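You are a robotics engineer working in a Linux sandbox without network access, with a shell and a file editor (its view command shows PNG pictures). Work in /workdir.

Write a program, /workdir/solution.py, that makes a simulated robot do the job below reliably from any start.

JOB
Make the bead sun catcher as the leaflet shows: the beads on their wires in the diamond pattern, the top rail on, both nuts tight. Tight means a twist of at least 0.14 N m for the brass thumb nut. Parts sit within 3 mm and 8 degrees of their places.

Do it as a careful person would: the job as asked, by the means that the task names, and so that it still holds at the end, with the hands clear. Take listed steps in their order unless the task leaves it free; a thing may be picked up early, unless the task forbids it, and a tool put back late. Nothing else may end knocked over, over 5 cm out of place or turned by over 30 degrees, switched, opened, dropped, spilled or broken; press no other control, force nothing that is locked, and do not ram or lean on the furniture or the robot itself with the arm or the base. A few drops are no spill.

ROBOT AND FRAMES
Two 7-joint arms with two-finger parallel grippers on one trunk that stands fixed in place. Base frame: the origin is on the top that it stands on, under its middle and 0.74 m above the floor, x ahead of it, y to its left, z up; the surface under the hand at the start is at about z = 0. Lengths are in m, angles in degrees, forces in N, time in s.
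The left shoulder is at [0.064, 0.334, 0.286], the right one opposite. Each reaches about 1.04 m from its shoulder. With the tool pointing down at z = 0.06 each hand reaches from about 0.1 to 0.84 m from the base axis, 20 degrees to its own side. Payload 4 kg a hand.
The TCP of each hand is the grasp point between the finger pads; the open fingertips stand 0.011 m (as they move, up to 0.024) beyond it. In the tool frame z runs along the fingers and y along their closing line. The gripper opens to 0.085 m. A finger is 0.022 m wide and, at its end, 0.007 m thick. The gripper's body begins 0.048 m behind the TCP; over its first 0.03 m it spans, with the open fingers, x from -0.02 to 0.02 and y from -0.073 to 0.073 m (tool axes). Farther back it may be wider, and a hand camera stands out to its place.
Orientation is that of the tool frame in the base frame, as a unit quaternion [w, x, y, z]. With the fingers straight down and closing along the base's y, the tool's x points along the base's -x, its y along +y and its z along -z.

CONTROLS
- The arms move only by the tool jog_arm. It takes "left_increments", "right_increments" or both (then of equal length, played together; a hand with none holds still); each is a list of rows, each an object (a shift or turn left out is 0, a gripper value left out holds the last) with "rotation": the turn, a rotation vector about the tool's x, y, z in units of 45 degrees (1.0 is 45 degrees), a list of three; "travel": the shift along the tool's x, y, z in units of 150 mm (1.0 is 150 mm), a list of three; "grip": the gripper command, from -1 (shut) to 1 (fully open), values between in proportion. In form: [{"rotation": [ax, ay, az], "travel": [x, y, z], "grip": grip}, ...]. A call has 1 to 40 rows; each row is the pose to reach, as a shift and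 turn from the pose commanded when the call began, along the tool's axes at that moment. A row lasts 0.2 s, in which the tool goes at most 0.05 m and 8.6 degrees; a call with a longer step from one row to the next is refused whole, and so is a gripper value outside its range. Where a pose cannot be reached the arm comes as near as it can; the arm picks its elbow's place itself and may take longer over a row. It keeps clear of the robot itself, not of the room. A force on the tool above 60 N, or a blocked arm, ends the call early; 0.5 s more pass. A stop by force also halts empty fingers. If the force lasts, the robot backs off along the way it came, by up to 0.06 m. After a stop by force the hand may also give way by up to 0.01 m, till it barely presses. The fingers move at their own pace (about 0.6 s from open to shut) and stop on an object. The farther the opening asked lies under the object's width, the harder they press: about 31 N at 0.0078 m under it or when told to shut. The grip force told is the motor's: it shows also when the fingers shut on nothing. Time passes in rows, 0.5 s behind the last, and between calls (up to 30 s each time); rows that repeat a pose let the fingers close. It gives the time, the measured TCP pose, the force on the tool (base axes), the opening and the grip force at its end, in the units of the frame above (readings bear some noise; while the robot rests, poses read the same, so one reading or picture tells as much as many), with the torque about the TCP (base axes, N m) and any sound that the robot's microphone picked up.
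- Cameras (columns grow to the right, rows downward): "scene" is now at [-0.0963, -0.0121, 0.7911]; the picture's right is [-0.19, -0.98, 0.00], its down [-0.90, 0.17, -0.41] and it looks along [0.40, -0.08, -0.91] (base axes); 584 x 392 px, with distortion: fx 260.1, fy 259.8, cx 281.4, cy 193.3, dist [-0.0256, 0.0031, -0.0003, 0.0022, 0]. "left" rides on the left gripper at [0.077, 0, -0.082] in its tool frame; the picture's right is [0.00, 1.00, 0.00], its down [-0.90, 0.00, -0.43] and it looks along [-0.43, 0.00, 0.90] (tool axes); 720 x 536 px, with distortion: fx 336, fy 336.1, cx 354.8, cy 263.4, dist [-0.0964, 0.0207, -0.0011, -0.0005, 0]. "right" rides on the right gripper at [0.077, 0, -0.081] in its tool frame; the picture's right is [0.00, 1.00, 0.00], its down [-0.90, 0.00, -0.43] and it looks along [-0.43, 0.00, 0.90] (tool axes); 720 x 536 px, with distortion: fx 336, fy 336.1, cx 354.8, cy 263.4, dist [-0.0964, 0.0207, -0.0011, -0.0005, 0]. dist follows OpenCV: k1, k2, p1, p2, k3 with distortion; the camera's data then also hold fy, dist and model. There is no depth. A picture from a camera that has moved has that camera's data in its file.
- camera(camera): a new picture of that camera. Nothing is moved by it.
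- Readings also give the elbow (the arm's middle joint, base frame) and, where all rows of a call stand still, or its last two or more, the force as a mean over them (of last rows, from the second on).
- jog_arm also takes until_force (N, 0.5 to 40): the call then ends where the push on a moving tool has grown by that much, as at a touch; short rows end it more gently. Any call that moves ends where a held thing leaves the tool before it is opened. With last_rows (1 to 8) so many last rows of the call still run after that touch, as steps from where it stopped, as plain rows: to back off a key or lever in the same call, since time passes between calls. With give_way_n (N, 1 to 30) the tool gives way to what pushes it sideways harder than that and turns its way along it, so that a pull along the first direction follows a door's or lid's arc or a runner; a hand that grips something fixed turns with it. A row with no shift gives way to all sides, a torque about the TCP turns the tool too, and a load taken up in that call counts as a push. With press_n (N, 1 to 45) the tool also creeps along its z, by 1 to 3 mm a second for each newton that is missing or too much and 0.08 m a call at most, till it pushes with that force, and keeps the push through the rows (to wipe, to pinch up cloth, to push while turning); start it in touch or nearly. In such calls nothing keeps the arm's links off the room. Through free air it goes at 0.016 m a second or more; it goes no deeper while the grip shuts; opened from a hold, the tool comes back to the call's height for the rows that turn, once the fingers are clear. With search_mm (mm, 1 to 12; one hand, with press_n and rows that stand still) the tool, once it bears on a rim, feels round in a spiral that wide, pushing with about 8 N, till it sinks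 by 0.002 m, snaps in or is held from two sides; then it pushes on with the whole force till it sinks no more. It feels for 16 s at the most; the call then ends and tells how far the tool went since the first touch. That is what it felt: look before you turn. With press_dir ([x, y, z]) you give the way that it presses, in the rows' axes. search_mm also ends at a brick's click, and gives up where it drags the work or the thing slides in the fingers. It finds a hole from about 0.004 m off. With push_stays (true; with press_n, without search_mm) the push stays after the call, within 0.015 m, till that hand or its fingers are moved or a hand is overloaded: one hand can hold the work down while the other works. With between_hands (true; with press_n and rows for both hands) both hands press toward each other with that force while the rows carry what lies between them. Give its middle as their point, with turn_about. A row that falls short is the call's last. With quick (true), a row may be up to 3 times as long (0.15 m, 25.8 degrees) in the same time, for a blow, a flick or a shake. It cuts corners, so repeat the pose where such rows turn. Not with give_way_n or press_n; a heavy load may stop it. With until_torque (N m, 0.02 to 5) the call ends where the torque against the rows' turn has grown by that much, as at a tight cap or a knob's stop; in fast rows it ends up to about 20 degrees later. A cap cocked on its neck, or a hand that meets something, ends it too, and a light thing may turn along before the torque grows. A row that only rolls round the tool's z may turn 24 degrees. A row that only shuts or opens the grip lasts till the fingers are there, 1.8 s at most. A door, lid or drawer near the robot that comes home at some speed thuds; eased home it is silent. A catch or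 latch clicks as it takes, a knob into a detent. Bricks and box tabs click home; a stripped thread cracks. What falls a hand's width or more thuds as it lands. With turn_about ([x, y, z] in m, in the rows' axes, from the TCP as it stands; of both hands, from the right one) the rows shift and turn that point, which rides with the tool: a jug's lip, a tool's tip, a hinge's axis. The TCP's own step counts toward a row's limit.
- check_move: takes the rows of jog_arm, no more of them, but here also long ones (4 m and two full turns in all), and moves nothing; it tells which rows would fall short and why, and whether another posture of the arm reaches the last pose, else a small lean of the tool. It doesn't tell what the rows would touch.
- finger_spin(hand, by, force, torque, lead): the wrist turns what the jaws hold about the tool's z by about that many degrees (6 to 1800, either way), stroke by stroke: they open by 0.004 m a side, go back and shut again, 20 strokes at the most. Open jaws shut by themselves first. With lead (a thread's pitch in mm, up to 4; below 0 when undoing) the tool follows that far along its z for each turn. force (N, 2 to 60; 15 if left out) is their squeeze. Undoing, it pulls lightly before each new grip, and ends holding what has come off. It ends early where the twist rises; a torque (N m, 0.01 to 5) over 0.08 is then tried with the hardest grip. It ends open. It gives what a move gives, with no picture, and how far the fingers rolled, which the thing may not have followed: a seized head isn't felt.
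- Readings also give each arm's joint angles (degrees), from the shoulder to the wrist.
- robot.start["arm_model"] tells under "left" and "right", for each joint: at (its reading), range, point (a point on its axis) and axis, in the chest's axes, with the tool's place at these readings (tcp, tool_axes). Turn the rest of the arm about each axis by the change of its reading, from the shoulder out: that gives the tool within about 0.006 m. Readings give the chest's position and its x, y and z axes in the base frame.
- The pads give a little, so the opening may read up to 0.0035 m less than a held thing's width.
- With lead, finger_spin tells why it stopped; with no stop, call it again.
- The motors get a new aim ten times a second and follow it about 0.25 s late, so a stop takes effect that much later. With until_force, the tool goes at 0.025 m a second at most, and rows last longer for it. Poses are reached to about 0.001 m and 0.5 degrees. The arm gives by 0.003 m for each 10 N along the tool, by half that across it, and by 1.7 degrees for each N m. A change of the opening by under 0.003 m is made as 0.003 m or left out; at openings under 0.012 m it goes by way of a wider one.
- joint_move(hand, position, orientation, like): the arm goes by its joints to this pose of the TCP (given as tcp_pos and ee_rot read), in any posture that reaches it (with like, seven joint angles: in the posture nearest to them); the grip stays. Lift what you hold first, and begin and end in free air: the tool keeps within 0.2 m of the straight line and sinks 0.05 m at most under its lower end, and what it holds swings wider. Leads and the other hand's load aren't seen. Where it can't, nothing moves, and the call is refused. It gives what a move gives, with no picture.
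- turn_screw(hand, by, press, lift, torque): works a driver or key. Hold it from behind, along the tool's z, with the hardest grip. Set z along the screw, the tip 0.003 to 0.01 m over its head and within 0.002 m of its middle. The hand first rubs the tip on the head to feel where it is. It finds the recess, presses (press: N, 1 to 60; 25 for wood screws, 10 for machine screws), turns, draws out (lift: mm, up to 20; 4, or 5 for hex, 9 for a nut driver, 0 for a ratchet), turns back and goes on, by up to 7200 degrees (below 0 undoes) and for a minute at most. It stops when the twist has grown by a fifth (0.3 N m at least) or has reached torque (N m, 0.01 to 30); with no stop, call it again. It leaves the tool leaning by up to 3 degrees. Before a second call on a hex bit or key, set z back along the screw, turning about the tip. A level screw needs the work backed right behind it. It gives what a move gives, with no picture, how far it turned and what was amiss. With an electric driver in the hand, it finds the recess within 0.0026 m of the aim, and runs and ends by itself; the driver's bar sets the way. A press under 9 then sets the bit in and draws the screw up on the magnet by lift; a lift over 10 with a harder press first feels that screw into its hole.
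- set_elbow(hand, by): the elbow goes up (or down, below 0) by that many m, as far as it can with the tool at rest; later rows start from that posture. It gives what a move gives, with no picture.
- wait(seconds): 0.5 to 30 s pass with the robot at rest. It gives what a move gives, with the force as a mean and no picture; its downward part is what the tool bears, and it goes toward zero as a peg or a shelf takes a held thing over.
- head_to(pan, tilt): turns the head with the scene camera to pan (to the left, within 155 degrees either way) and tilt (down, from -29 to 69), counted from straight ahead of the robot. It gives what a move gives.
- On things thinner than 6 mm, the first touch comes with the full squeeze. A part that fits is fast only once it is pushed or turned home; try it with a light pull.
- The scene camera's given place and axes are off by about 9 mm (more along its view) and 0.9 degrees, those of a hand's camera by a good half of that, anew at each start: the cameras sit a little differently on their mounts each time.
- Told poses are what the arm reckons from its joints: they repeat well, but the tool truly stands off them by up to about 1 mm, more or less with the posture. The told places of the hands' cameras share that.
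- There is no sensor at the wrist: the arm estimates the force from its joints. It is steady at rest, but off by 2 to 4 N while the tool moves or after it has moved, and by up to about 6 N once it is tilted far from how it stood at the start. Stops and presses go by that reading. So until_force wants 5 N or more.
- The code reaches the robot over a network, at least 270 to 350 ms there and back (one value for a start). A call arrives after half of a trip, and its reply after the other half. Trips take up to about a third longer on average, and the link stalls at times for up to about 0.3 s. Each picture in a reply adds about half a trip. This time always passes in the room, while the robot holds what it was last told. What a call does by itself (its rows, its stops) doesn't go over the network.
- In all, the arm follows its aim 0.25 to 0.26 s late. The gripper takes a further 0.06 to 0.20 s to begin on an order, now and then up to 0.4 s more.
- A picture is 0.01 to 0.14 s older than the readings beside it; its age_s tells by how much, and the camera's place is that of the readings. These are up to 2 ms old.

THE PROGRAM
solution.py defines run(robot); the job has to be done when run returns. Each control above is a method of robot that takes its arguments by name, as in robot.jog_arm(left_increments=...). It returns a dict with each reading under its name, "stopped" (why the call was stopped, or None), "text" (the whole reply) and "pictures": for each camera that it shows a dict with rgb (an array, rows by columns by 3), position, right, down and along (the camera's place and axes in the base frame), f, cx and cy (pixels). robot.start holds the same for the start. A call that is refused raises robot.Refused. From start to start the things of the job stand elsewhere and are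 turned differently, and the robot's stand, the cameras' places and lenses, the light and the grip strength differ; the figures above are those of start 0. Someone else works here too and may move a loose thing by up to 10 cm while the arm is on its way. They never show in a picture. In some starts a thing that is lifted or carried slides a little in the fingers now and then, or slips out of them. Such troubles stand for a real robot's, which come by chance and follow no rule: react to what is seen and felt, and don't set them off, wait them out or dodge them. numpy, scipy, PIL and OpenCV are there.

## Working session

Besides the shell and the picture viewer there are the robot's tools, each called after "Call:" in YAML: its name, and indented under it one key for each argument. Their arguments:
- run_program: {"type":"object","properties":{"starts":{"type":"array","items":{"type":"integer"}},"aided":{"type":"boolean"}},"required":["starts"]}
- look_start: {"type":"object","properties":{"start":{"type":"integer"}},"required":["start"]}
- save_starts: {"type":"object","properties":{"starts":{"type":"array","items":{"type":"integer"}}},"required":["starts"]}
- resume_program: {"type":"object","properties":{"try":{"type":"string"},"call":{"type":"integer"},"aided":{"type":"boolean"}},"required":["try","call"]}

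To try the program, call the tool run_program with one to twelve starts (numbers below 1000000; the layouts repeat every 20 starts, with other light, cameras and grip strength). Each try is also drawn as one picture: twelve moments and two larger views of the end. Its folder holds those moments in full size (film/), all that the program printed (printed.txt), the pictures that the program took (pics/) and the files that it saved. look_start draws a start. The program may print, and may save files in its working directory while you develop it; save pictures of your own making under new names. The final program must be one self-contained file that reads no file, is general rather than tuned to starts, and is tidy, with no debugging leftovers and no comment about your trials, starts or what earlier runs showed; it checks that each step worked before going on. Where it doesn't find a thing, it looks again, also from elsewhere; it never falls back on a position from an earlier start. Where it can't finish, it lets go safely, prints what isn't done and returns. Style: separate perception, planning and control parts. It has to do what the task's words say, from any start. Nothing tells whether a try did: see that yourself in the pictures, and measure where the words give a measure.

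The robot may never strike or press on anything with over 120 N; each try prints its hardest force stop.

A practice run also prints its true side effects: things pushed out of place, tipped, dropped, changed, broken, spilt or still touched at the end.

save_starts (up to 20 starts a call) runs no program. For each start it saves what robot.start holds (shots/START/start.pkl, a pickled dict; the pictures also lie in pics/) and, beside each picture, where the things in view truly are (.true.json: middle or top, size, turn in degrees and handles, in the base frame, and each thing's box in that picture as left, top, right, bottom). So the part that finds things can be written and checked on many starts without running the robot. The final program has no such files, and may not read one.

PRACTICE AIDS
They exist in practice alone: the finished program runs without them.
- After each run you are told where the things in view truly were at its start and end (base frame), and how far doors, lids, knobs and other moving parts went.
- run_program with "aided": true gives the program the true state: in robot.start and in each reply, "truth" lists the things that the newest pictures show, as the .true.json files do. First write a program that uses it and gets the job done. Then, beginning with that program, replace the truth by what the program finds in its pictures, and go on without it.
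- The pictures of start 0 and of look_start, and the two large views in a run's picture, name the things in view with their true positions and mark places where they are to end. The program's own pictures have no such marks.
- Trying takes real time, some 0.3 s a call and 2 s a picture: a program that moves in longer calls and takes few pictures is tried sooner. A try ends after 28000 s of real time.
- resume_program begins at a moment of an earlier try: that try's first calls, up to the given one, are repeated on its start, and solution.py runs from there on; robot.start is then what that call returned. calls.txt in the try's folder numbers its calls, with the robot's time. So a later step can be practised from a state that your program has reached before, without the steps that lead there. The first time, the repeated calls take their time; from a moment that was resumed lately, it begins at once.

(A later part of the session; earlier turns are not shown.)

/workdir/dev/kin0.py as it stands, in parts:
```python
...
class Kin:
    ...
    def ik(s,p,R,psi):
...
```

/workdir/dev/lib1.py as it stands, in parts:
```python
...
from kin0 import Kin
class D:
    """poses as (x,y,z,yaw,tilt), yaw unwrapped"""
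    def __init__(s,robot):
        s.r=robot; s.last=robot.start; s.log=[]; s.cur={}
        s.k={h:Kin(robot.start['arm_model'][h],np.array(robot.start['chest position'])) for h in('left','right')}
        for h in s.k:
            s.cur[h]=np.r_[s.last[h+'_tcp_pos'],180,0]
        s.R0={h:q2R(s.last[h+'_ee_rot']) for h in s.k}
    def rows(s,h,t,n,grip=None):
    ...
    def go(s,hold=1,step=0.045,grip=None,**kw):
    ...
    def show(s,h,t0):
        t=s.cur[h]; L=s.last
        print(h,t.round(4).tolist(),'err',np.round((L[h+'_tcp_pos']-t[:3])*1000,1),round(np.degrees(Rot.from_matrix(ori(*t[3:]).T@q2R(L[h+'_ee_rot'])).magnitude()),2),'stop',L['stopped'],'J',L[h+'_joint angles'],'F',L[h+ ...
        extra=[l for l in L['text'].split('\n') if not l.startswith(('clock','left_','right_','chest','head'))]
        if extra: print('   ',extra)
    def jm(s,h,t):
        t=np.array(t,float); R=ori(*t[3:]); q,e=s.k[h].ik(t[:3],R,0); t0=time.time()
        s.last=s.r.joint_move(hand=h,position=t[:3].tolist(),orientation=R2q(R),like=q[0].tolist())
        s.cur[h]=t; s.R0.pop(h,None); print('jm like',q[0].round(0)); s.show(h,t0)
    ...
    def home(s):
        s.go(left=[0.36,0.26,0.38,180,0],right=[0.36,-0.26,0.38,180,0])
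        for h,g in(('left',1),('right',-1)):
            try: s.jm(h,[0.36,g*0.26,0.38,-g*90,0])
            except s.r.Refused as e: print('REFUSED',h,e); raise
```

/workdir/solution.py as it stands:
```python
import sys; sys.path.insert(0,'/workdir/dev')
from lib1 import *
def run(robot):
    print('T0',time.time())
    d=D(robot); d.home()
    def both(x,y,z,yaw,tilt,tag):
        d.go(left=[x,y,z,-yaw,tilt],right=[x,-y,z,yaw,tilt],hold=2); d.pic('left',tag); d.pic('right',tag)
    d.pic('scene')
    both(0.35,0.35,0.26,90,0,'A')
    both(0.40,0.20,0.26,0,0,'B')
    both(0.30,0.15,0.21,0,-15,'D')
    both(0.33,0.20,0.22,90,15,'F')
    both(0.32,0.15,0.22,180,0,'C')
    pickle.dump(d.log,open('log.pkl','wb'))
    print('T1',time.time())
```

Call:
run_program:
  starts: [9,11,15,0]
  aided: true

```text
start 9: the program crashed; ended at 11 s after 3 calls; force stops 0; side effects: none; picture: runs/004_start9/film.png
truly, at the start (base frame, m): sun catcher base middle [0.35, -0.093, 0.068], turned -90.0 degrees; blue resin bead middle [0.25, -0.091, 0.021], turned 138.0 degrees; white resin bead middle [0.201, 0.064, 0.021], turned 154.0 degrees; red resin bead middle [0.438, -0.423, 0.012], turned -179.0 degrees; white resin bead middle [0.413, 0.239, 0.012], turned 1.0 degrees; blue resin bead middle [0.198, 0.257, 0.011], turned -111.0 degrees; red resin bead middle [0.286, 0.201, 0.021], turned 15.0 degrees; yellow resin bead middle [0.441, -0.115, 0.021], turned 83.0 degrees; red resin bead middle [0.269, 0.01, 0.021], turned -142.0 degrees; white resin bead middle [0.436, -0.22, 0.021], turned -19.0 degrees; blue resin bead middle [0.464, 0.122, 0.021], turned -100.0 degrees; white resin bead middle [0.172, -0.295, 0.011], turned 116.0 degrees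; red resin bead middle [0.364, 0.121, 0.021], turned -58.0 degrees; white resin bead middle [0.329, -0.366, 0.021], turned -58.0 degrees; blue resin bead middle [0.196, 0.148, 0.021], turned 129.0 degrees; pale top rail middle [0.163, -0.138, 0.006], turned 85.0 degrees
truly, at the end (base frame, m): sun catcher base middle [0.35, -0.093, 0.068], turned -90.0 degrees; blue resin bead middle [0.25, -0.091, 0.021], turned 138.0 degrees; white resin bead middle [0.201, 0.064, 0.021], turned 154.0 degrees; red resin bead middle [0.438, -0.423, 0.012], turned -179.0 degrees; white resin bead middle [0.413, 0.239, 0.012], turned 1.0 degrees; blue resin bead middle [0.198, 0.257, 0.011], turned -111.0 degrees; white resin bead middle [0.22, -0.4, 0.021], turned 94.0 degrees; red resin bead middle [0.286, 0.201, 0.021], turned 15.0 degrees; yellow resin bead middle [0.441, -0.115, 0.021], turned 83.0 degrees; red resin bead middle [0.269, 0.01, 0.021], turned -142.0 degrees; white resin bead middle [0.436, -0.22, 0.021], turned -19.0 degrees; blue resin bead middle [0.464, 0.122, 0.021], turned -100.0 degrees; white resin bead middle [0.172, -0.295, 0.011], turned 116.0 degrees; red resin bead middle [0.364, 0.121, 0.021], turned -58.0 degrees; white resin bead middle [0.329, -0.366, 0.021], turned -58.0 degrees; blue resin bead middle [0.196, 0.148, 0.021], turned 129.0 degrees
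T0 1798269440.449762
left [0.36, 0.26, 0.38, 180.0, 0.0] err [-0.1 -0.4 -0.1] 0.28 stop None J [0.6, -0.6, -12.0, 93.7, -0.2, 86.8, 167.1] F [0.5, 0.3, 2.1] op 0.0851 0.1 clk 2.5 rt 1.7
    ["left joints allow a turn about the tool's z of: [0.0, -340.0]", "right joints allow a turn about the tool's z of: [50.0, -360.0]"]
right [0.36, -0.26, 0.38, 180.0, 0.0] err [-0.5  0.5 -0.2] 0.16 stop None J [-106.0, -39.8, -60.6, 92.6, -35.5, 106.1, -138.9] F [-0.4, 0.4, -0.4] op 0.0851 0.1 clk 2.5 rt 1.7
    ["left joints allow a turn about the tool's z of: [0.0, -340.0]", "right joints allow a turn about the tool's z of: [50.0, -360.0]"]
jm like [-166.    1. -180.   94.    0.   87.   76.]
left [0.36, 0.26, 0.38, -90.0, 0.0] err [-0.1  0.  -0.1] 0.3 stop None J [-106.8, -1.4, -115.0, 92.5, -1.2, 87.1, 82.0] F [-0.5, 0.9, 2.2] op 0.0851 0.0 clk 10.6 rt 5.1
REFUSED right it found no way there; nothing moved
Traceback (most recent call last):
  File "solution.py", line 5, in run
    d=D(robot); d.home()
                ~~~~~~^^
  File "/workdir/dev/lib1.py", line 46, in home
    try: s.jm(h,[0.36,g*0.26,0.38,-g*90,0])
         ~~~~^^^^^^^^^^^^^^^^^^^^^^^^^^^^^^
  File "/workdir/dev/lib1.py", line 39, in jm
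    s.last=s.r.joint_move(hand=h,position=t[:3].tolist(),orientation=R2q(R),like=q[0].tolist())
           ~~~~~~~~~~~~~~^^^^^^^^^^^^^^^^^^^^^^^^^^^^^^^^^^^^^^^^^^^^^^^^^^^^^^^^^^^^^^^^^^^^^^
Refused: it found no way there; nothing moved

start 11: the program ran to its end; ended at 42 s after 19 calls; force stops 0; side effects: none; picture: runs/004_start11/film.png
truly, at the start (base frame, m): sun catcher base middle [0.35, 0.007, 0.068], turned -90.0 degrees; blue resin bead middle [0.165, -0.279, 0.011], turned 16.0 degrees; white resin bead middle [0.246, 0.232, 0.021], turned 173.0 degrees; red resin bead middle [0.332, -0.316, 0.011], turned 98.0 degrees; white resin bead middle [0.405, 0.235, 0.021], turned 67.0 degrees; blue resin bead middle [0.283, 0.092, 0.021], turned -98.0 degrees; white resin bead middle [0.156, -0.173, 0.011], turned -131.0 degrees; red resin bead middle [0.484, 0.181, 0.011], turned -178.0 degrees; yellow resin bead middle [0.339, -0.253, 0.021], turned 170.0 degrees; red resin bead middle [0.196, 0.09, 0.021], turned 42.0 degrees; white resin bead middle [0.458, -0.062, 0.021], turned -11.0 degrees; blue resin bead middle [0.287, 0.197, 0.021], turned -78.0 degrees; white resin bead middle [0.237, -0.16, 0.021], turned 160.0 degrees; red resin bead middle [0.339, 0.184, 0.021], turned -123.0 degrees; white resin bead middle [0.39, -0.349, 0.011], turned -118.0 degrees; blue resin bead middle [0.447, 0.308, 0.021], turned 74.0 degrees
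truly, at the end (base frame, m): sun catcher base middle [0.35, 0.007, 0.068], turned -90.0 degrees; blue resin bead middle [0.165, -0.279, 0.011], turned 16.0 degrees; white resin bead middle [0.246, 0.232, 0.021], turned 173.0 degrees; red resin bead middle [0.332, -0.316, 0.011], turned 98.0 degrees; white resin bead middle [0.405, 0.235, 0.021], turned 67.0 degrees; blue resin bead middle [0.283, 0.092, 0.021], turned -98.0 degrees; white resin bead middle [0.156, -0.173, 0.011], turned -131.0 degrees; red resin bead middle [0.484, 0.181, 0.011], turned -178.0 degrees; yellow resin bead middle [0.339, -0.253, 0.021], turned 170.0 degrees; red resin bead middle [0.196, 0.09, 0.021], turned 42.0 degrees; white resin bead middle [0.458, -0.062, 0.021], turned -11.0 degrees; blue resin bead middle [0.287, 0.197, 0.021], turned -78.0 degrees; white resin bead middle [0.237, -0.16, 0.021], turned 160.0 degrees; red resin bead middle [0.339, 0.184, 0.021], turned -123.0 degrees; white resin bead middle [0.39, -0.349, 0.011], turned -118.0 degrees; blue resin bead middle [0.447, 0.308, 0.021], turned 74.0 degrees
.2, 0.26, 0.0, 0.0] err [-0.2 -0.3 -0.2] 0.32 stop None J [-108.8, -24.5, -105.3, 102.2, -25.0, 72.8, 10.0] F [-2.2, -0.4, 1.6] op 0.0853 0.1 clk 28.9 rt 2.4
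    ["left joints allow a turn about the tool's z of: [180.0, -230.0]", "right joints allow a turn about the tool's z of: [230.0, -190.0]"]
right [0.4, -0.2, 0.26, 0.0, 0.0] err [-0.2 -0.1  0.4] 0.26 stop None J [-116.4, -18.2, -119.9, 102.4, -17.1, 69.2, 1.4] F [-0.2, 2.1, -0.9] op 0.0853 0.0 clk 28.9 rt 2.4
    ["left joints allow a turn about the tool's z of: [180.0, -230.0]", "right joints allow a turn about the tool's z of: [230.0, -190.0]"]
left [0.3, 0.15, 0.21, 0.0, -15.0] err [0.2 0.3 0. ] 0.05 stop None J [-105.3, -28.7, -111.1, 108.8, -28.4, 78.4, 5.5] F [-0.2, -2.6, -0.5] op 0.0853 0.1 clk 31.8 rt 1.3
    ["left joints allow a turn about the tool's z of: [190.0, -220.0]", "right joints allow a turn about the tool's z of: [220.0, -190.0]"]
right [0.3, -0.15, 0.21, 0.0, -15.0] err [-0.3 -0.1  0.4] 0.17 stop None J [-113.3, -22.6, -125.6, 109.0, -22.1, 74.1, -2.9] F [0.4, 1.5, -0.9] op 0.0853 0.1 clk 31.8 rt 1.4
    ["left joints allow a turn about the tool's z of: [190.0, -220.0]", "right joints allow a turn about the tool's z of: [220.0, -190.0]"]
left [0.33, 0.2, 0.22, -90.0, 15.0] err [-0.1 -0.3  0.4] 0.29 stop None J [-117.5, -6.9, -118.7, 122.5, -25.6, 56.2, 103.1] F [-2.1, -0.8, 3.1] op 0.0853 0.0 clk 36.7 rt 2.6
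    ["left joints allow a turn about the tool's z of: [70.0, -330.0]", "right joints allow a turn about the tool's z of: [330.0, -70.0]"]
right [0.33, -0.2, 0.22, 90.0, 15.0] err [0.4 0.  0.7] 0.05 stop None J [-127.7, -5.6, -130.0, 122.4, -23.6, 55.7, 101.4] F [0.2, 0.9, 0.0] op 0.0853 0.0 clk 36.7 rt 2.6
    ["left joints allow a turn about the tool's z of: [70.0, -330.0]", "right joints allow a turn about the tool's z of: [330.0, -70.0]"]
left [0.32, 0.15, 0.22, -180.0, 0.0] err [-0.2  0.2 -0.3] 0.2 stop None J [-113.0, -10.2, -137.7, 115.2, -8.3, 57.6, 159.4] F [-0.7, -0.3, -0.3] op 0.0853 0.0 clk 41.1 rt 1.8
    ["left joints allow a turn about the tool's z of: [20.0, -360.0]", "right joints allow a turn about the tool's z of: [360.0, -20.0]"]
right [0.32, -0.15, 0.22, 180.0, 0.0] err [ 0.1  0.  -0.2] 0.28 stop None J [-120.5, -9.0, -147.0, 115.5, -5.7, 57.0, 156.1] F [-0.5, 1.9, -0.4] op 0.0853 0.0 clk 41.1 rt 1.8
    ["left joints allow a turn about the tool's z of: [20.0, -360.0]", "right joints allow a turn about the tool's z of: [360.0, -20.0]"]
T1 1798269480.989577

start 15: the program crashed; ended at 9 s after 3 calls; force stops 0; side effects: none; picture: runs/004_start15/film.png
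truly, at the start (base frame, m): sun catcher base middle [0.35, 0.107, 0.068], turned -90.0 degrees; blue resin bead middle [0.281, 0.158, 0.021], turned -71.0 degrees; white resin bead middle [0.213, 0.387, 0.021], turned -156.0 degrees; red resin bead middle [0.359, -0.227, 0.012], turned -169.0 degrees; white resin bead middle [0.423, 0.274, 0.021], turned 68.0 degrees; blue resin bead middle [0.287, 0.229, 0.021], turned 92.0 degrees; white resin bead middle [0.145, 0.051, 0.011], turned 9.0 degrees; red resin bead middle [0.291, 0.323, 0.021], turned 11.0 degrees; yellow resin bead middle [0.376, -0.138, 0.021], turned -179.0 degrees; red resin bead middle [0.139, 0.165, 0.011], turned -9.0 degrees; white resin bead middle [0.453, 0.075, 0.021], turned 120.0 degrees; blue resin bead middle [0.31, 0.27, 0.021], turned 110.0 degrees; white resin bead middle [0.166, -0.217, 0.011], turned -90.0 degrees; red resin bead middle [0.438, 0.4, 0.021], turned -13.0 degrees; white resin bead middle [0.312, -0.115, 0.021], turned -97.0 degrees; blue resin bead middle [0.511, 0.306, 0.012], turned -49.0 degrees
truly, at the end (base frame, m): sun catcher base middle [0.35, 0.107, 0.068], turned -90.0 degrees; blue resin bead middle [0.281, 0.158, 0.021], turned -71.0 degrees; white resin bead middle [0.213, 0.387, 0.021], turned -156.0 degrees; red resin bead middle [0.359, -0.227, 0.012], turned -169.0 degrees; white resin bead middle [0.423, 0.274, 0.021], turned 68.0 degrees; blue resin bead middle [0.287, 0.229, 0.021], turned 92.0 degrees; white resin bead middle [0.145, 0.051, 0.011], turned 9.0 degrees; red resin bead middle [0.291, 0.323, 0.021], turned 11.0 degrees; yellow resin bead middle [0.376, -0.138, 0.021], turned -179.0 degrees; red resin bead middle [0.139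, 0.165, 0.011], turned -9.0 degrees; white resin bead middle [0.453, 0.075, 0.021], turned 120.0 degrees; blue resin bead middle [0.31, 0.27, 0.021], turned 110.0 degrees; white resin bead middle [0.166, -0.217, 0.011], turned -90.0 degrees; red resin bead middle [0.438, 0.4, 0.021], turned -13.0 degrees; white resin bead middle [0.312, -0.115, 0.021], turned -97.0 degrees; blue resin bead middle [0.511, 0.306, 0.012], turned -49.0 degrees
T0 1798269440.2260647
left [0.36, 0.26, 0.38, 180.0, 0.0] err [-0.1 -0.7  0. ] 0.16 stop None J [-17.9, 0.0, -30.7, 93.1, 0.0, 86.8, 167.4] F [-0.8, 0.8, -2.8] op 0.0853 0.1 clk 1.8 rt 1.6
    ["left joints allow a turn about the tool's z of: [0.0, -340.0]", "right joints allow a turn about the tool's z of: [340.0, 0.0]"]
right [0.36, -0.26, 0.38, 180.0, 0.0] err [-0.4  0.2  0.4] 0.16 stop None J [-29.1, 0.2, -41.6, 92.9, 0.1, 86.9, 167.5] F [0.6, -1.5, -0.1] op 0.0853 0.1 clk 1.8 rt 1.6
    ["left joints allow a turn about the tool's z of: [0.0, -340.0]", "right joints allow a turn about the tool's z of: [340.0, 0.0]"]
jm like [-166.    1. -180.   94.   -0.   87.   76.]
left [0.36, 0.26, 0.38, -90.0, 0.0] err [-0.2  0.   0.1] 0.16 stop None J [-108.4, -1.1, -116.8, 92.6, -1.0, 87.0, 81.6] F [0.0, -1.2, -0.9] op 0.0853 0.1 clk 8.9 rt 4.7
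REFUSED right it found no way there; nothing moved
Traceback (most recent call last):
  File "solution.py", line 5, in run
    d=D(robot); d.home()
                ~~~~~~^^
  File "/workdir/dev/lib1.py", line 46, in home
    try: s.jm(h,[0.36,g*0.26,0.38,-g*90,0])
         ~~~~^^^^^^^^^^^^^^^^^^^^^^^^^^^^^^
  File "/workdir/dev/lib1.py", line 39, in jm
    s.last=s.r.joint_move(hand=h,position=t[:3].tolist(),orientation=R2q(R),like=q[0].tolist())
           ~~~~~~~~~~~~~~^^^^^^^^^^^^^^^^^^^^^^^^^^^^^^^^^^^^^^^^^^^^^^^^^^^^^^^^^^^^^^^^^^^^^^
Refused: it found no way there; nothing moved

start 0: the program crashed; ended at 3 s after 2 calls; force stops 0; side effects: none; picture: runs/004_start0/film.png
truly, at the start (base frame, m): sun catcher base middle [0.305, -0.087, 0.068], turned 88.0 degrees; blue resin bead middle [0.145, -0.051, 0.021], turned 98.0 degrees; white resin bead middle [0.261, 0.281, 0.011], turned 89.0 degrees; red resin bead middle [0.29, -0.349, 0.021], turned 58.0 degrees; white resin bead middle [0.247, 0.217, 0.021], turned 135.0 degrees; blue resin bead middle [0.176, 0.137, 0.021], turned -26.0 degrees; red resin bead middle [0.393, 0.279, 0.011], turned -29.0 degrees; yellow resin bead middle [0.396, -0.212, 0.021], turned 139.0 degrees; red resin bead middle [0.093, 0.196, 0.011], turned -52.0 degrees; white resin bead middle [0.336, -0.247, 0.021], turned 70.0 degrees; blue resin bead middle [0.246, 0.117, 0.021], turned 102.0 degrees; white resin bead middle [0.234, -0.273, 0.021], turned -11.0 degrees; red resin bead middle [0.381, 0.162, 0.021], turned 23.0 degrees; white resin bead middle [0.412, -0.404, 0.011], turned -96.0 degrees; blue resin bead middle [0.345, 0.258, 0.021], turned 105.0 degrees; pale top rail middle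 [0.088, -0.012, 0.006], turned 89.0 degrees
truly, at the end (base frame, m): sun catcher base middle [0.305, -0.087, 0.068], turned 88.0 degrees; blue resin bead middle [0.145, -0.051, 0.021], turned 98.0 degrees; white resin bead middle [0.261, 0.281, 0.011], turned 89.0 degrees; red resin bead middle [0.29, -0.349, 0.021], turned 58.0 degrees; white resin bead middle [0.247, 0.217, 0.021], turned 135.0 degrees; blue resin bead middle [0.176, 0.137, 0.021], turned -26.0 degrees; white resin bead middle [0.144, -0.405, 0.011], turned -54.0 degrees; red resin bead middle [0.393, 0.279, 0.011], turned -29.0 degrees; yellow resin bead middle [0.396, -0.212, 0.021], turned 139.0 degrees; red resin bead middle [0.093, 0.196, 0.011], turned -52.0 degrees; white resin bead middle [0.336, -0.247, 0.021], turned 70.0 degrees; blue resin bead middle [0.246, 0.117, 0.021], turned 102.0 degrees; white resin bead middle [0.234, -0.273, 0.021], turned -11.0 degrees; red resin bead middle [0.381, 0.162, 0.021], turned 23.0 degrees; white resin bead middle [0.412, -0.404, 0.011], turned -96.0 degrees; blue resin bead middle [0.345, 0.258, 0.021], turned 105.0 degrees
T0 1798269441.7752273
left [0.36, 0.26, 0.38, 180.0, 0.0] err [-0.4  0.6  0.7] 0.16 stop None J [21.0, -1.1, 8.1, 94.1, 0.1, 87.0, 167.0] F [0.8, -1.2, -0.5] op 0.0851 0.2 clk 2.8 rt 2.0
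    ["left joints allow a turn about the tool's z of: [0.0, -340.0]", "right joints allow a turn about the tool's z of: [50.0, -360.0]"]
right [0.36, -0.26, 0.38, 180.0, 0.0] err [-0.2  0.4  0.4] 0.28 stop None J [100.3, 17.2, 111.8, 95.5, -15.9, 90.9, -167.7] F [-0.5, 0.2, 0.5] op 0.0851 0.0 clk 2.8 rt 2.0
    ["left joints allow a turn about the tool's z of: [0.0, -340.0]", "right joints allow a turn about the tool's z of: [50.0, -360.0]"]
REFUSED left it found no way there; nothing moved
Traceback (most recent call last):
  File "solution.py", line 5, in run
    d=D(robot); d.home()
                ~~~~~~^^
  File "/workdir/dev/lib1.py", line 46, in home
    try: s.jm(h,[0.36,g*0.26,0.38,-g*90,0])
         ~~~~^^^^^^^^^^^^^^^^^^^^^^^^^^^^^^
  File "/workdir/dev/lib1.py", line 39, in jm
    s.last=s.r.joint_move(hand=h,position=t[:3].tolist(),orientation=R2q(R),like=q[0].tolist())
           ~~~~~~~~~~~~~~^^^^^^^^^^^^^^^^^^^^^^^^^^^^^^^^^^^^^^^^^^^^^^^^^^^^^^^^^^^^^^^^^^^^^^
Refused: it found no way there; nothing moved
```

```bash
cd /workdir; grep -H '^T[01]' runs/*/printed.txt; cat runs/004*/printed.txt
```

```text
runs/004_start0/printed.txt:T0 1798269441.7752273
runs/004_start11/printed.txt:T0 1798269439.5972087
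runs/004_start11/printed.txt:T1 1798269480.989577
runs/004_start15/printed.txt:T0 1798269440.2260647
runs/004_start9/printed.txt:T0 1798269440.449762
T0 1798269441.7752273
left [0.36, 0.26, 0.38, 180.0, 0.0] err [-0.4  0.6  0.7] 0.16 stop None J [21.0, -1.1, 8.1, 94.1, 0.1, 87.0, 167.0] F [0.8, -1.2, -0.5] op 0.0851 0.2 clk 2.8 rt 2.0
    ["left joints allow a turn about the tool's z of: [0.0, -340.0]", "right joints allow a turn about the tool's z of: [50.0, -360.0]"]
right [0.36, -0.26, 0.38, 180.0, 0.0] err [-0.2  0.4  0.4] 0.28 stop None J [100.3, 17.2, 111.8, 95.5, -15.9, 90.9, -167.7] F [-0.5, 0.2, 0.5] op 0.0851 0.0 clk 2.8 rt 2.0
    ["left joints allow a turn about the tool's z of: [0.0, -340.0]", "right joints allow a turn about the tool's z of: [50.0, -360.0]"]
REFUSED left it found no way there; nothing moved
Traceback (most recent call last):
  File "solution.py", line 5, in run
    d=D(robot); d.home()
                ~~~~~~^^
  File "/workdir/dev/lib1.py", line 46, in home
    try: s.jm(h,[0.36,g*0.26,0.38,-g*90,0])
         ~~~~^^^^^^^^^^^^^^^^^^^^^^^^^^^^^^
  File "/workdir/dev/lib1.py", line 39, in jm
    s.last=s.r.joint_move(hand=h,position=t[:3].tolist(),orientation=R2q(R),like=q[0].tolist())
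           ~~~~~~~~~~~~~~^^^^^^^^^^^^^^^^^^^^^^^^^^^^^^^^^^^^^^^^^^^^^^^^^^^^^^^^^^^^^^^^^^^^^^
Refused: it found no way there; nothing moved
T0 1798269439.5972087
left [0.36, 0.26, 0.38, 180.0, 0.0] err [-0.6  0.   0. ] 0.26 stop None J [-18.5, -0.1, -31.0, 93.2, -0.1, 86.9, 167.4] F [0.0, -3.0, -1.0] op 0.0853 0.0 clk 1.7 rt 1.2
    ["left joints allow a turn about the tool's z of: [0.0, -340.0]", "right joints allow a turn about the tool's z of: [340.0, -70.0]"]
right [0.36, -0.26, 0.38, 180.0, 0.0] err [0.  0.  0.5] 0.28 stop None J [117.2, -28.2, 68.7, 95.4, 26.4, 95.0, 131.7] F [0.5, -0.1, -0.5] op 0.0853 0.0 clk 1.7 rt 1.2
    ["left joints allow a turn about the tool's z of: [0.0, -340.0]", "right joints allow a turn about the tool's z of: [340.0, -70.0]"]
jm like [-166.    1. -180.   94.    0.   87.   76.]
left [0.36, 0.26, 0.38, -90.0, 0.0] err [ 0.5 -0.2  0.2] 0.23 stop None J [-117.0, -1.0, -125.4, 92.4, -0.8, 87.2, 81.9] F [-0.6, -2.9, 1.3] op 0.0853 0.1 clk 8.8 rt 4.5
jm like [-167.    2. -180.   95.   -0.   87.   77.]
right [0.36, -0.26, 0.38, 90.0, 0.0] err [ 0.1  0.5 -0.6] 0.41 stop None J [-126.3, -0.5, -135.4, 92.8, -0.1, 87.0, 81.3] F [0.7, 1.6, -0.8] op 0.0853 0.1 clk 21.9 rt 9.0
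left [0.35, 0.35, 0.26, -90.0, 0.0] err [-0.6  0.1  0.1] 0.23 stop None J [-128.3, -4.6, -116.6, 113.4, -4.5, 64.8, 103.8] F [-0.6, -2.9, 0.4] op 0.0853 0.1 clk 24.5 rt 1.6
    ["left joints allow a turn about the tool's z of: [70.0, -350.0]", "right joints allow a turn about the tool's z of: [350.0, -70.0]"]
right [0.35, -0.35, 0.26, 90.0, 0.0] err [-0.2 -0.1  0.2] 0.3 stop None J [-132.7, -3.7, -122.0, 113.6, -3.3, 64.4, 102.0] F [-0.9, 0.9, -0.1] op 0.0853 0.0 clk 24.5 rt 1.6
    ["left joints allow a turn about the tool's z of: [70.0, -350.0]", "right joints allow a turn about the tool's z of: [350.0, -70.0]"]
left [0.4, 0.2, 0.26, 0.0, 0.0] err [-0.2 -0.3 -0.2] 0.32 stop None J [-108.8, -24.5, -105.3, 102.2, -25.0, 72.8, 10.0] F [-2.2, -0.4, 1.6] op 0.0853 0.1 clk 28.9 rt 2.4
    ["left joints allow a turn about the tool's z of: [180.0, -230.0]", "right joints allow a turn about the tool's z of: [230.0, -190.0]"]
right [0.4, -0.2, 0.26, 0.0, 0.0] err [-0.2 -0.1  0.4] 0.26 stop None J [-116.4, -18.2, -119.9, 102.4, -17.1, 69.2, 1.4] F [-0.2, 2.1, -0.9] op 0.0853 0.0 clk 28.9 rt 2.4
    ["left joints allow a turn about the tool's z of: [180.0, -230.0]", "right joints allow a turn about the tool's z of: [230.0, -190.0]"]
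left [0.3, 0.15, 0.21, 0.0, -15.0] err [0.2 0.3 0. ] 0.05 stop None J [-105.3, -28.7, -111.1, 108.8, -28.4, 78.4, 5.5] F [-0.2, -2.6, -0.5] op 0.0853 0.1 clk 31.8 rt 1.3
    ["left joints allow a turn about the tool's z of: [190.0, -220.0]", "right joints allow a turn about the tool's z of: [220.0, -190.0]"]
right [0.3, -0.15, 0.21, 0.0, -15.0] err [-0.3 -0.1  0.4] 0.17 stop None J [-113.3, -22.6, -125.6, 109.0, -22.1, 74.1, -2.9] F [0.4, 1.5, -0.9] op 0.0853 0.1 clk 31.8 rt 1.4
    ["left joints allow a turn about the tool's z of: [190.0, -220.0]", "right joints allow a turn about the tool's z of: [220.0, -190.0]"]
left [0.33, 0.2, 0.22, -90.0, 15.0] err [-0.1 -0.3  0.4] 0.29 stop None J [-117.5, -6.9, -118.7, 122.5, -25.6, 56.2, 103.1] F [-2.1, -0.8, 3.1] op 0.0853 0.0 clk 36.7 rt 2.6
    ["left joints allow a turn about the tool's z of: [70.0, -330.0]", "right joints allow a turn about the tool's z of: [330.0, -70.0]"]
right [0.33, -0.2, 0.22, 90.0, 15.0] err [0.4 0.  0.7] 0.05 stop None J [-127.7, -5.6, -130.0, 122.4, -23.6, 55.7, 101.4] F [0.2, 0.9, 0.0] op 0.0853 0.0 clk 36.7 rt 2.6
    ["left joints allow a turn about the tool's z of: [70.0, -330.0]", "right joints allow a turn about the tool's z of: [330.0, -70.0]"]
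left [0.32, 0.15, 0.22, -180.0, 0.0] err [-0.2  0.2 -0.3] 0.2 stop None J [-113.0, -10.2, -137.7, 115.2, -8.3, 57.6, 159.4] F [-0.7, -0.3, -0.3] op 0.0853 0.0 clk 41.1 rt 1.8
    ["left joints allow a turn about the tool's z of: [20.0, -360.0]", "right joints allow a turn about the tool's z of: [360.0, -20.0]"]
right [0.32, -0.15, 0.22, 180.0, 0.0] err [ 0.1  0.  -0.2] 0.28 stop None J [-120.5, -9.0, -147.0, 115.5, -5.7, 57.0, 156.1] F [-0.5, 1.9, -0.4] op 0.0853 0.0 clk 41.1 rt 1.8
    ["left joints allow a turn about the tool's z of: [20.0, -360.0]", "right joints allow a turn about the tool's z of: [360.0, -20.0]"]
T1 1798269480.989577
T0 1798269440.2260647
left [0.36, 0.26, 0.38, 180.0, 0.0] err [-0.1 -0.7  0. ] 0.16 stop None J [-17.9, 0.0, -30.7, 93.1, 0.0, 86.8, 167.4] F [-0.8, 0.8, -2.8] op 0.0853 0.1 clk 1.8 rt 1.6
    ["left joints allow a turn about the tool's z of: [0.0, -340.0]", "right joints allow a turn about the tool's z of: [340.0, 0.0]"]
right [0.36, -0.26, 0.38, 180.0, 0.0] err [-0.4  0.2  0.4] 0.16 stop None J [-29.1, 0.2, -41.6, 92.9, 0.1, 86.9, 167.5] F [0.6, -1.5, -0.1] op 0.0853 0.1 clk 1.8 rt 1.6
    ["left joints allow a turn about the tool's z of: [0.0, -340.0]", "right joints allow a turn about the tool's z of: [340.0, 0.0]"]
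jm like [-166.    1. -180.   94.   -0.   87.   76.]
left [0.36, 0.26, 0.38, -90.0, 0.0] err [-0.2  0.   0.1] 0.16 stop None J [-108.4, -1.1, -116.8, 92.6, -1.0, 87.0, 81.6] F [0.0, -1.2, -0.9] op 0.0853 0.1 clk 8.9 rt 4.7
REFUSED right it found no way there; nothing moved
Traceback (most recent call last):
  File "solution.py", line 5, in run
    d=D(robot); d.home()
                ~~~~~~^^
  File "/workdir/dev/lib1.py", line 46, in home
    try: s.jm(h,[0.36,g*0.26,0.38,-g*90,0])
         ~~~~^^^^^^^^^^^^^^^^^^^^^^^^^^^^^^
  File "/workdir/dev/lib1.py", line 39, in jm
    s.last=s.r.joint_move(hand=h,position=t[:3].tolist(),orientation=R2q(R),like=q[0].tolist())
           ~~~~~~~~~~~~~~^^^^^^^^^^^^^^^^^^^^^^^^^^^^^^^^^^^^^^^^^^^^^^^^^^^^^^^^^^^^^^^^^^^^^^
Refused: it found no way there; nothing moved
T0 1798269440.449762
left [0.36, 0.26, 0.38, 180.0, 0.0] err [-0.1 -0.4 -0.1] 0.28 stop None J [0.6, -0.6, -12.0, 93.7, -0.2, 86.8, 167.1] F [0.5, 0.3, 2.1] op 0.0851 0.1 clk 2.5 rt 1.7
    ["left joints allow a turn about the tool's z of: [0.0, -340.0]", "right joints allow a turn about the tool's z of: [50.0, -360.0]"]
right [0.36, -0.26, 0.38, 180.0, 0.0] err [-0.5  0.5 -0.2] 0.16 stop None J [-106.0, -39.8, -60.6, 92.6, -35.5, 106.1, -138.9] F [-0.4, 0.4, -0.4] op 0.0851 0.1 clk 2.5 rt 1.7
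    ["left joints allow a turn about the tool's z of: [0.0, -340.0]", "right joints allow a turn about the tool's z of: [50.0, -360.0]"]
jm like [-166.    1. -180.   94.    0.   87.   76.]
left [0.36, 0.26, 0.38, -90.0, 0.0] err [-0.1  0.  -0.1] 0.3 stop None J [-106.8, -1.4, -115.0, 92.5, -1.2, 87.1, 82.0] F [-0.5, 0.9, 2.2] op 0.0851 0.0 clk 10.6 rt 5.1
REFUSED right it found no way there; nothing moved
Traceback (most recent call last):
  File "solution.py", line 5, in run
    d=D(robot); d.home()
                ~~~~~~^^
  File "/workdir/dev/lib1.py", line 46, in home
    try: s.jm(h,[0.36,g*0.26,0.38,-g*90,0])
         ~~~~^^^^^^^^^^^^^^^^^^^^^^^^^^^^^^
  File "/workdir/dev/lib1.py", line 39, in jm
    s.last=s.r.joint_move(hand=h,position=t[:3].tolist(),orientation=R2q(R),like=q[0].tolist())
           ~~~~~~~~~~~~~~^^^^^^^^^^^^^^^^^^^^^^^^^^^^^^^^^^^^^^^^^^^^^^^^^^^^^^^^^^^^^^^^^^^^^^
Refused: it found no way there; nothing moved
```

```bash
cd /workdir; python3 - <<'E'
s=open('dev/lib1.py').read()
s=s.replace("class D:","import builtins\n_f=open('log.txt','a')\ndef print(*a,**k):\n    builtins.print(*a,file=_f,flush=True)\nclass D:")
s=s.replace("q,e=s.k[h].ik(t[:3],R,0)","q,e=s.k[h].ik(t[:3],R,10 if h=='left' else -10)")
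s=s.replace("s.go(left=[0.36,0.26,0.38,180,0],right=[0.36,-0.26,0.38,180,0])","s.go(left=[0.42,0.22,0.30,180,0],right=[0.42,-0.22,0.30,180,0])")
s=s.replace("s.jm(h,[0.36,g*0.26,0.38,-g*90,0])","s.jm(h,[0.42,g*0.22,0.28,-g*90,0])")
s=s.replace("if not l.startswith(('clock','left_','right_','chest','head'))","if not l.startswith(('clock','left_','right_','chest','head')) and 'joints allow' not in l")
open('dev/lib1.py','w').write(s)
s=open('solution.py').read()
s=s.replace("both(0.35,0.35,0.26,90,0,'A')","both(0.36,0.35,0.22,90,0,'A')").replace("both(0.40,0.20,0.26,0,0,'B')","both(0.40,0.20,0.24,0,0,'B')")
open('solution.py','w').write(s)
E
```

```text
(no output)
```

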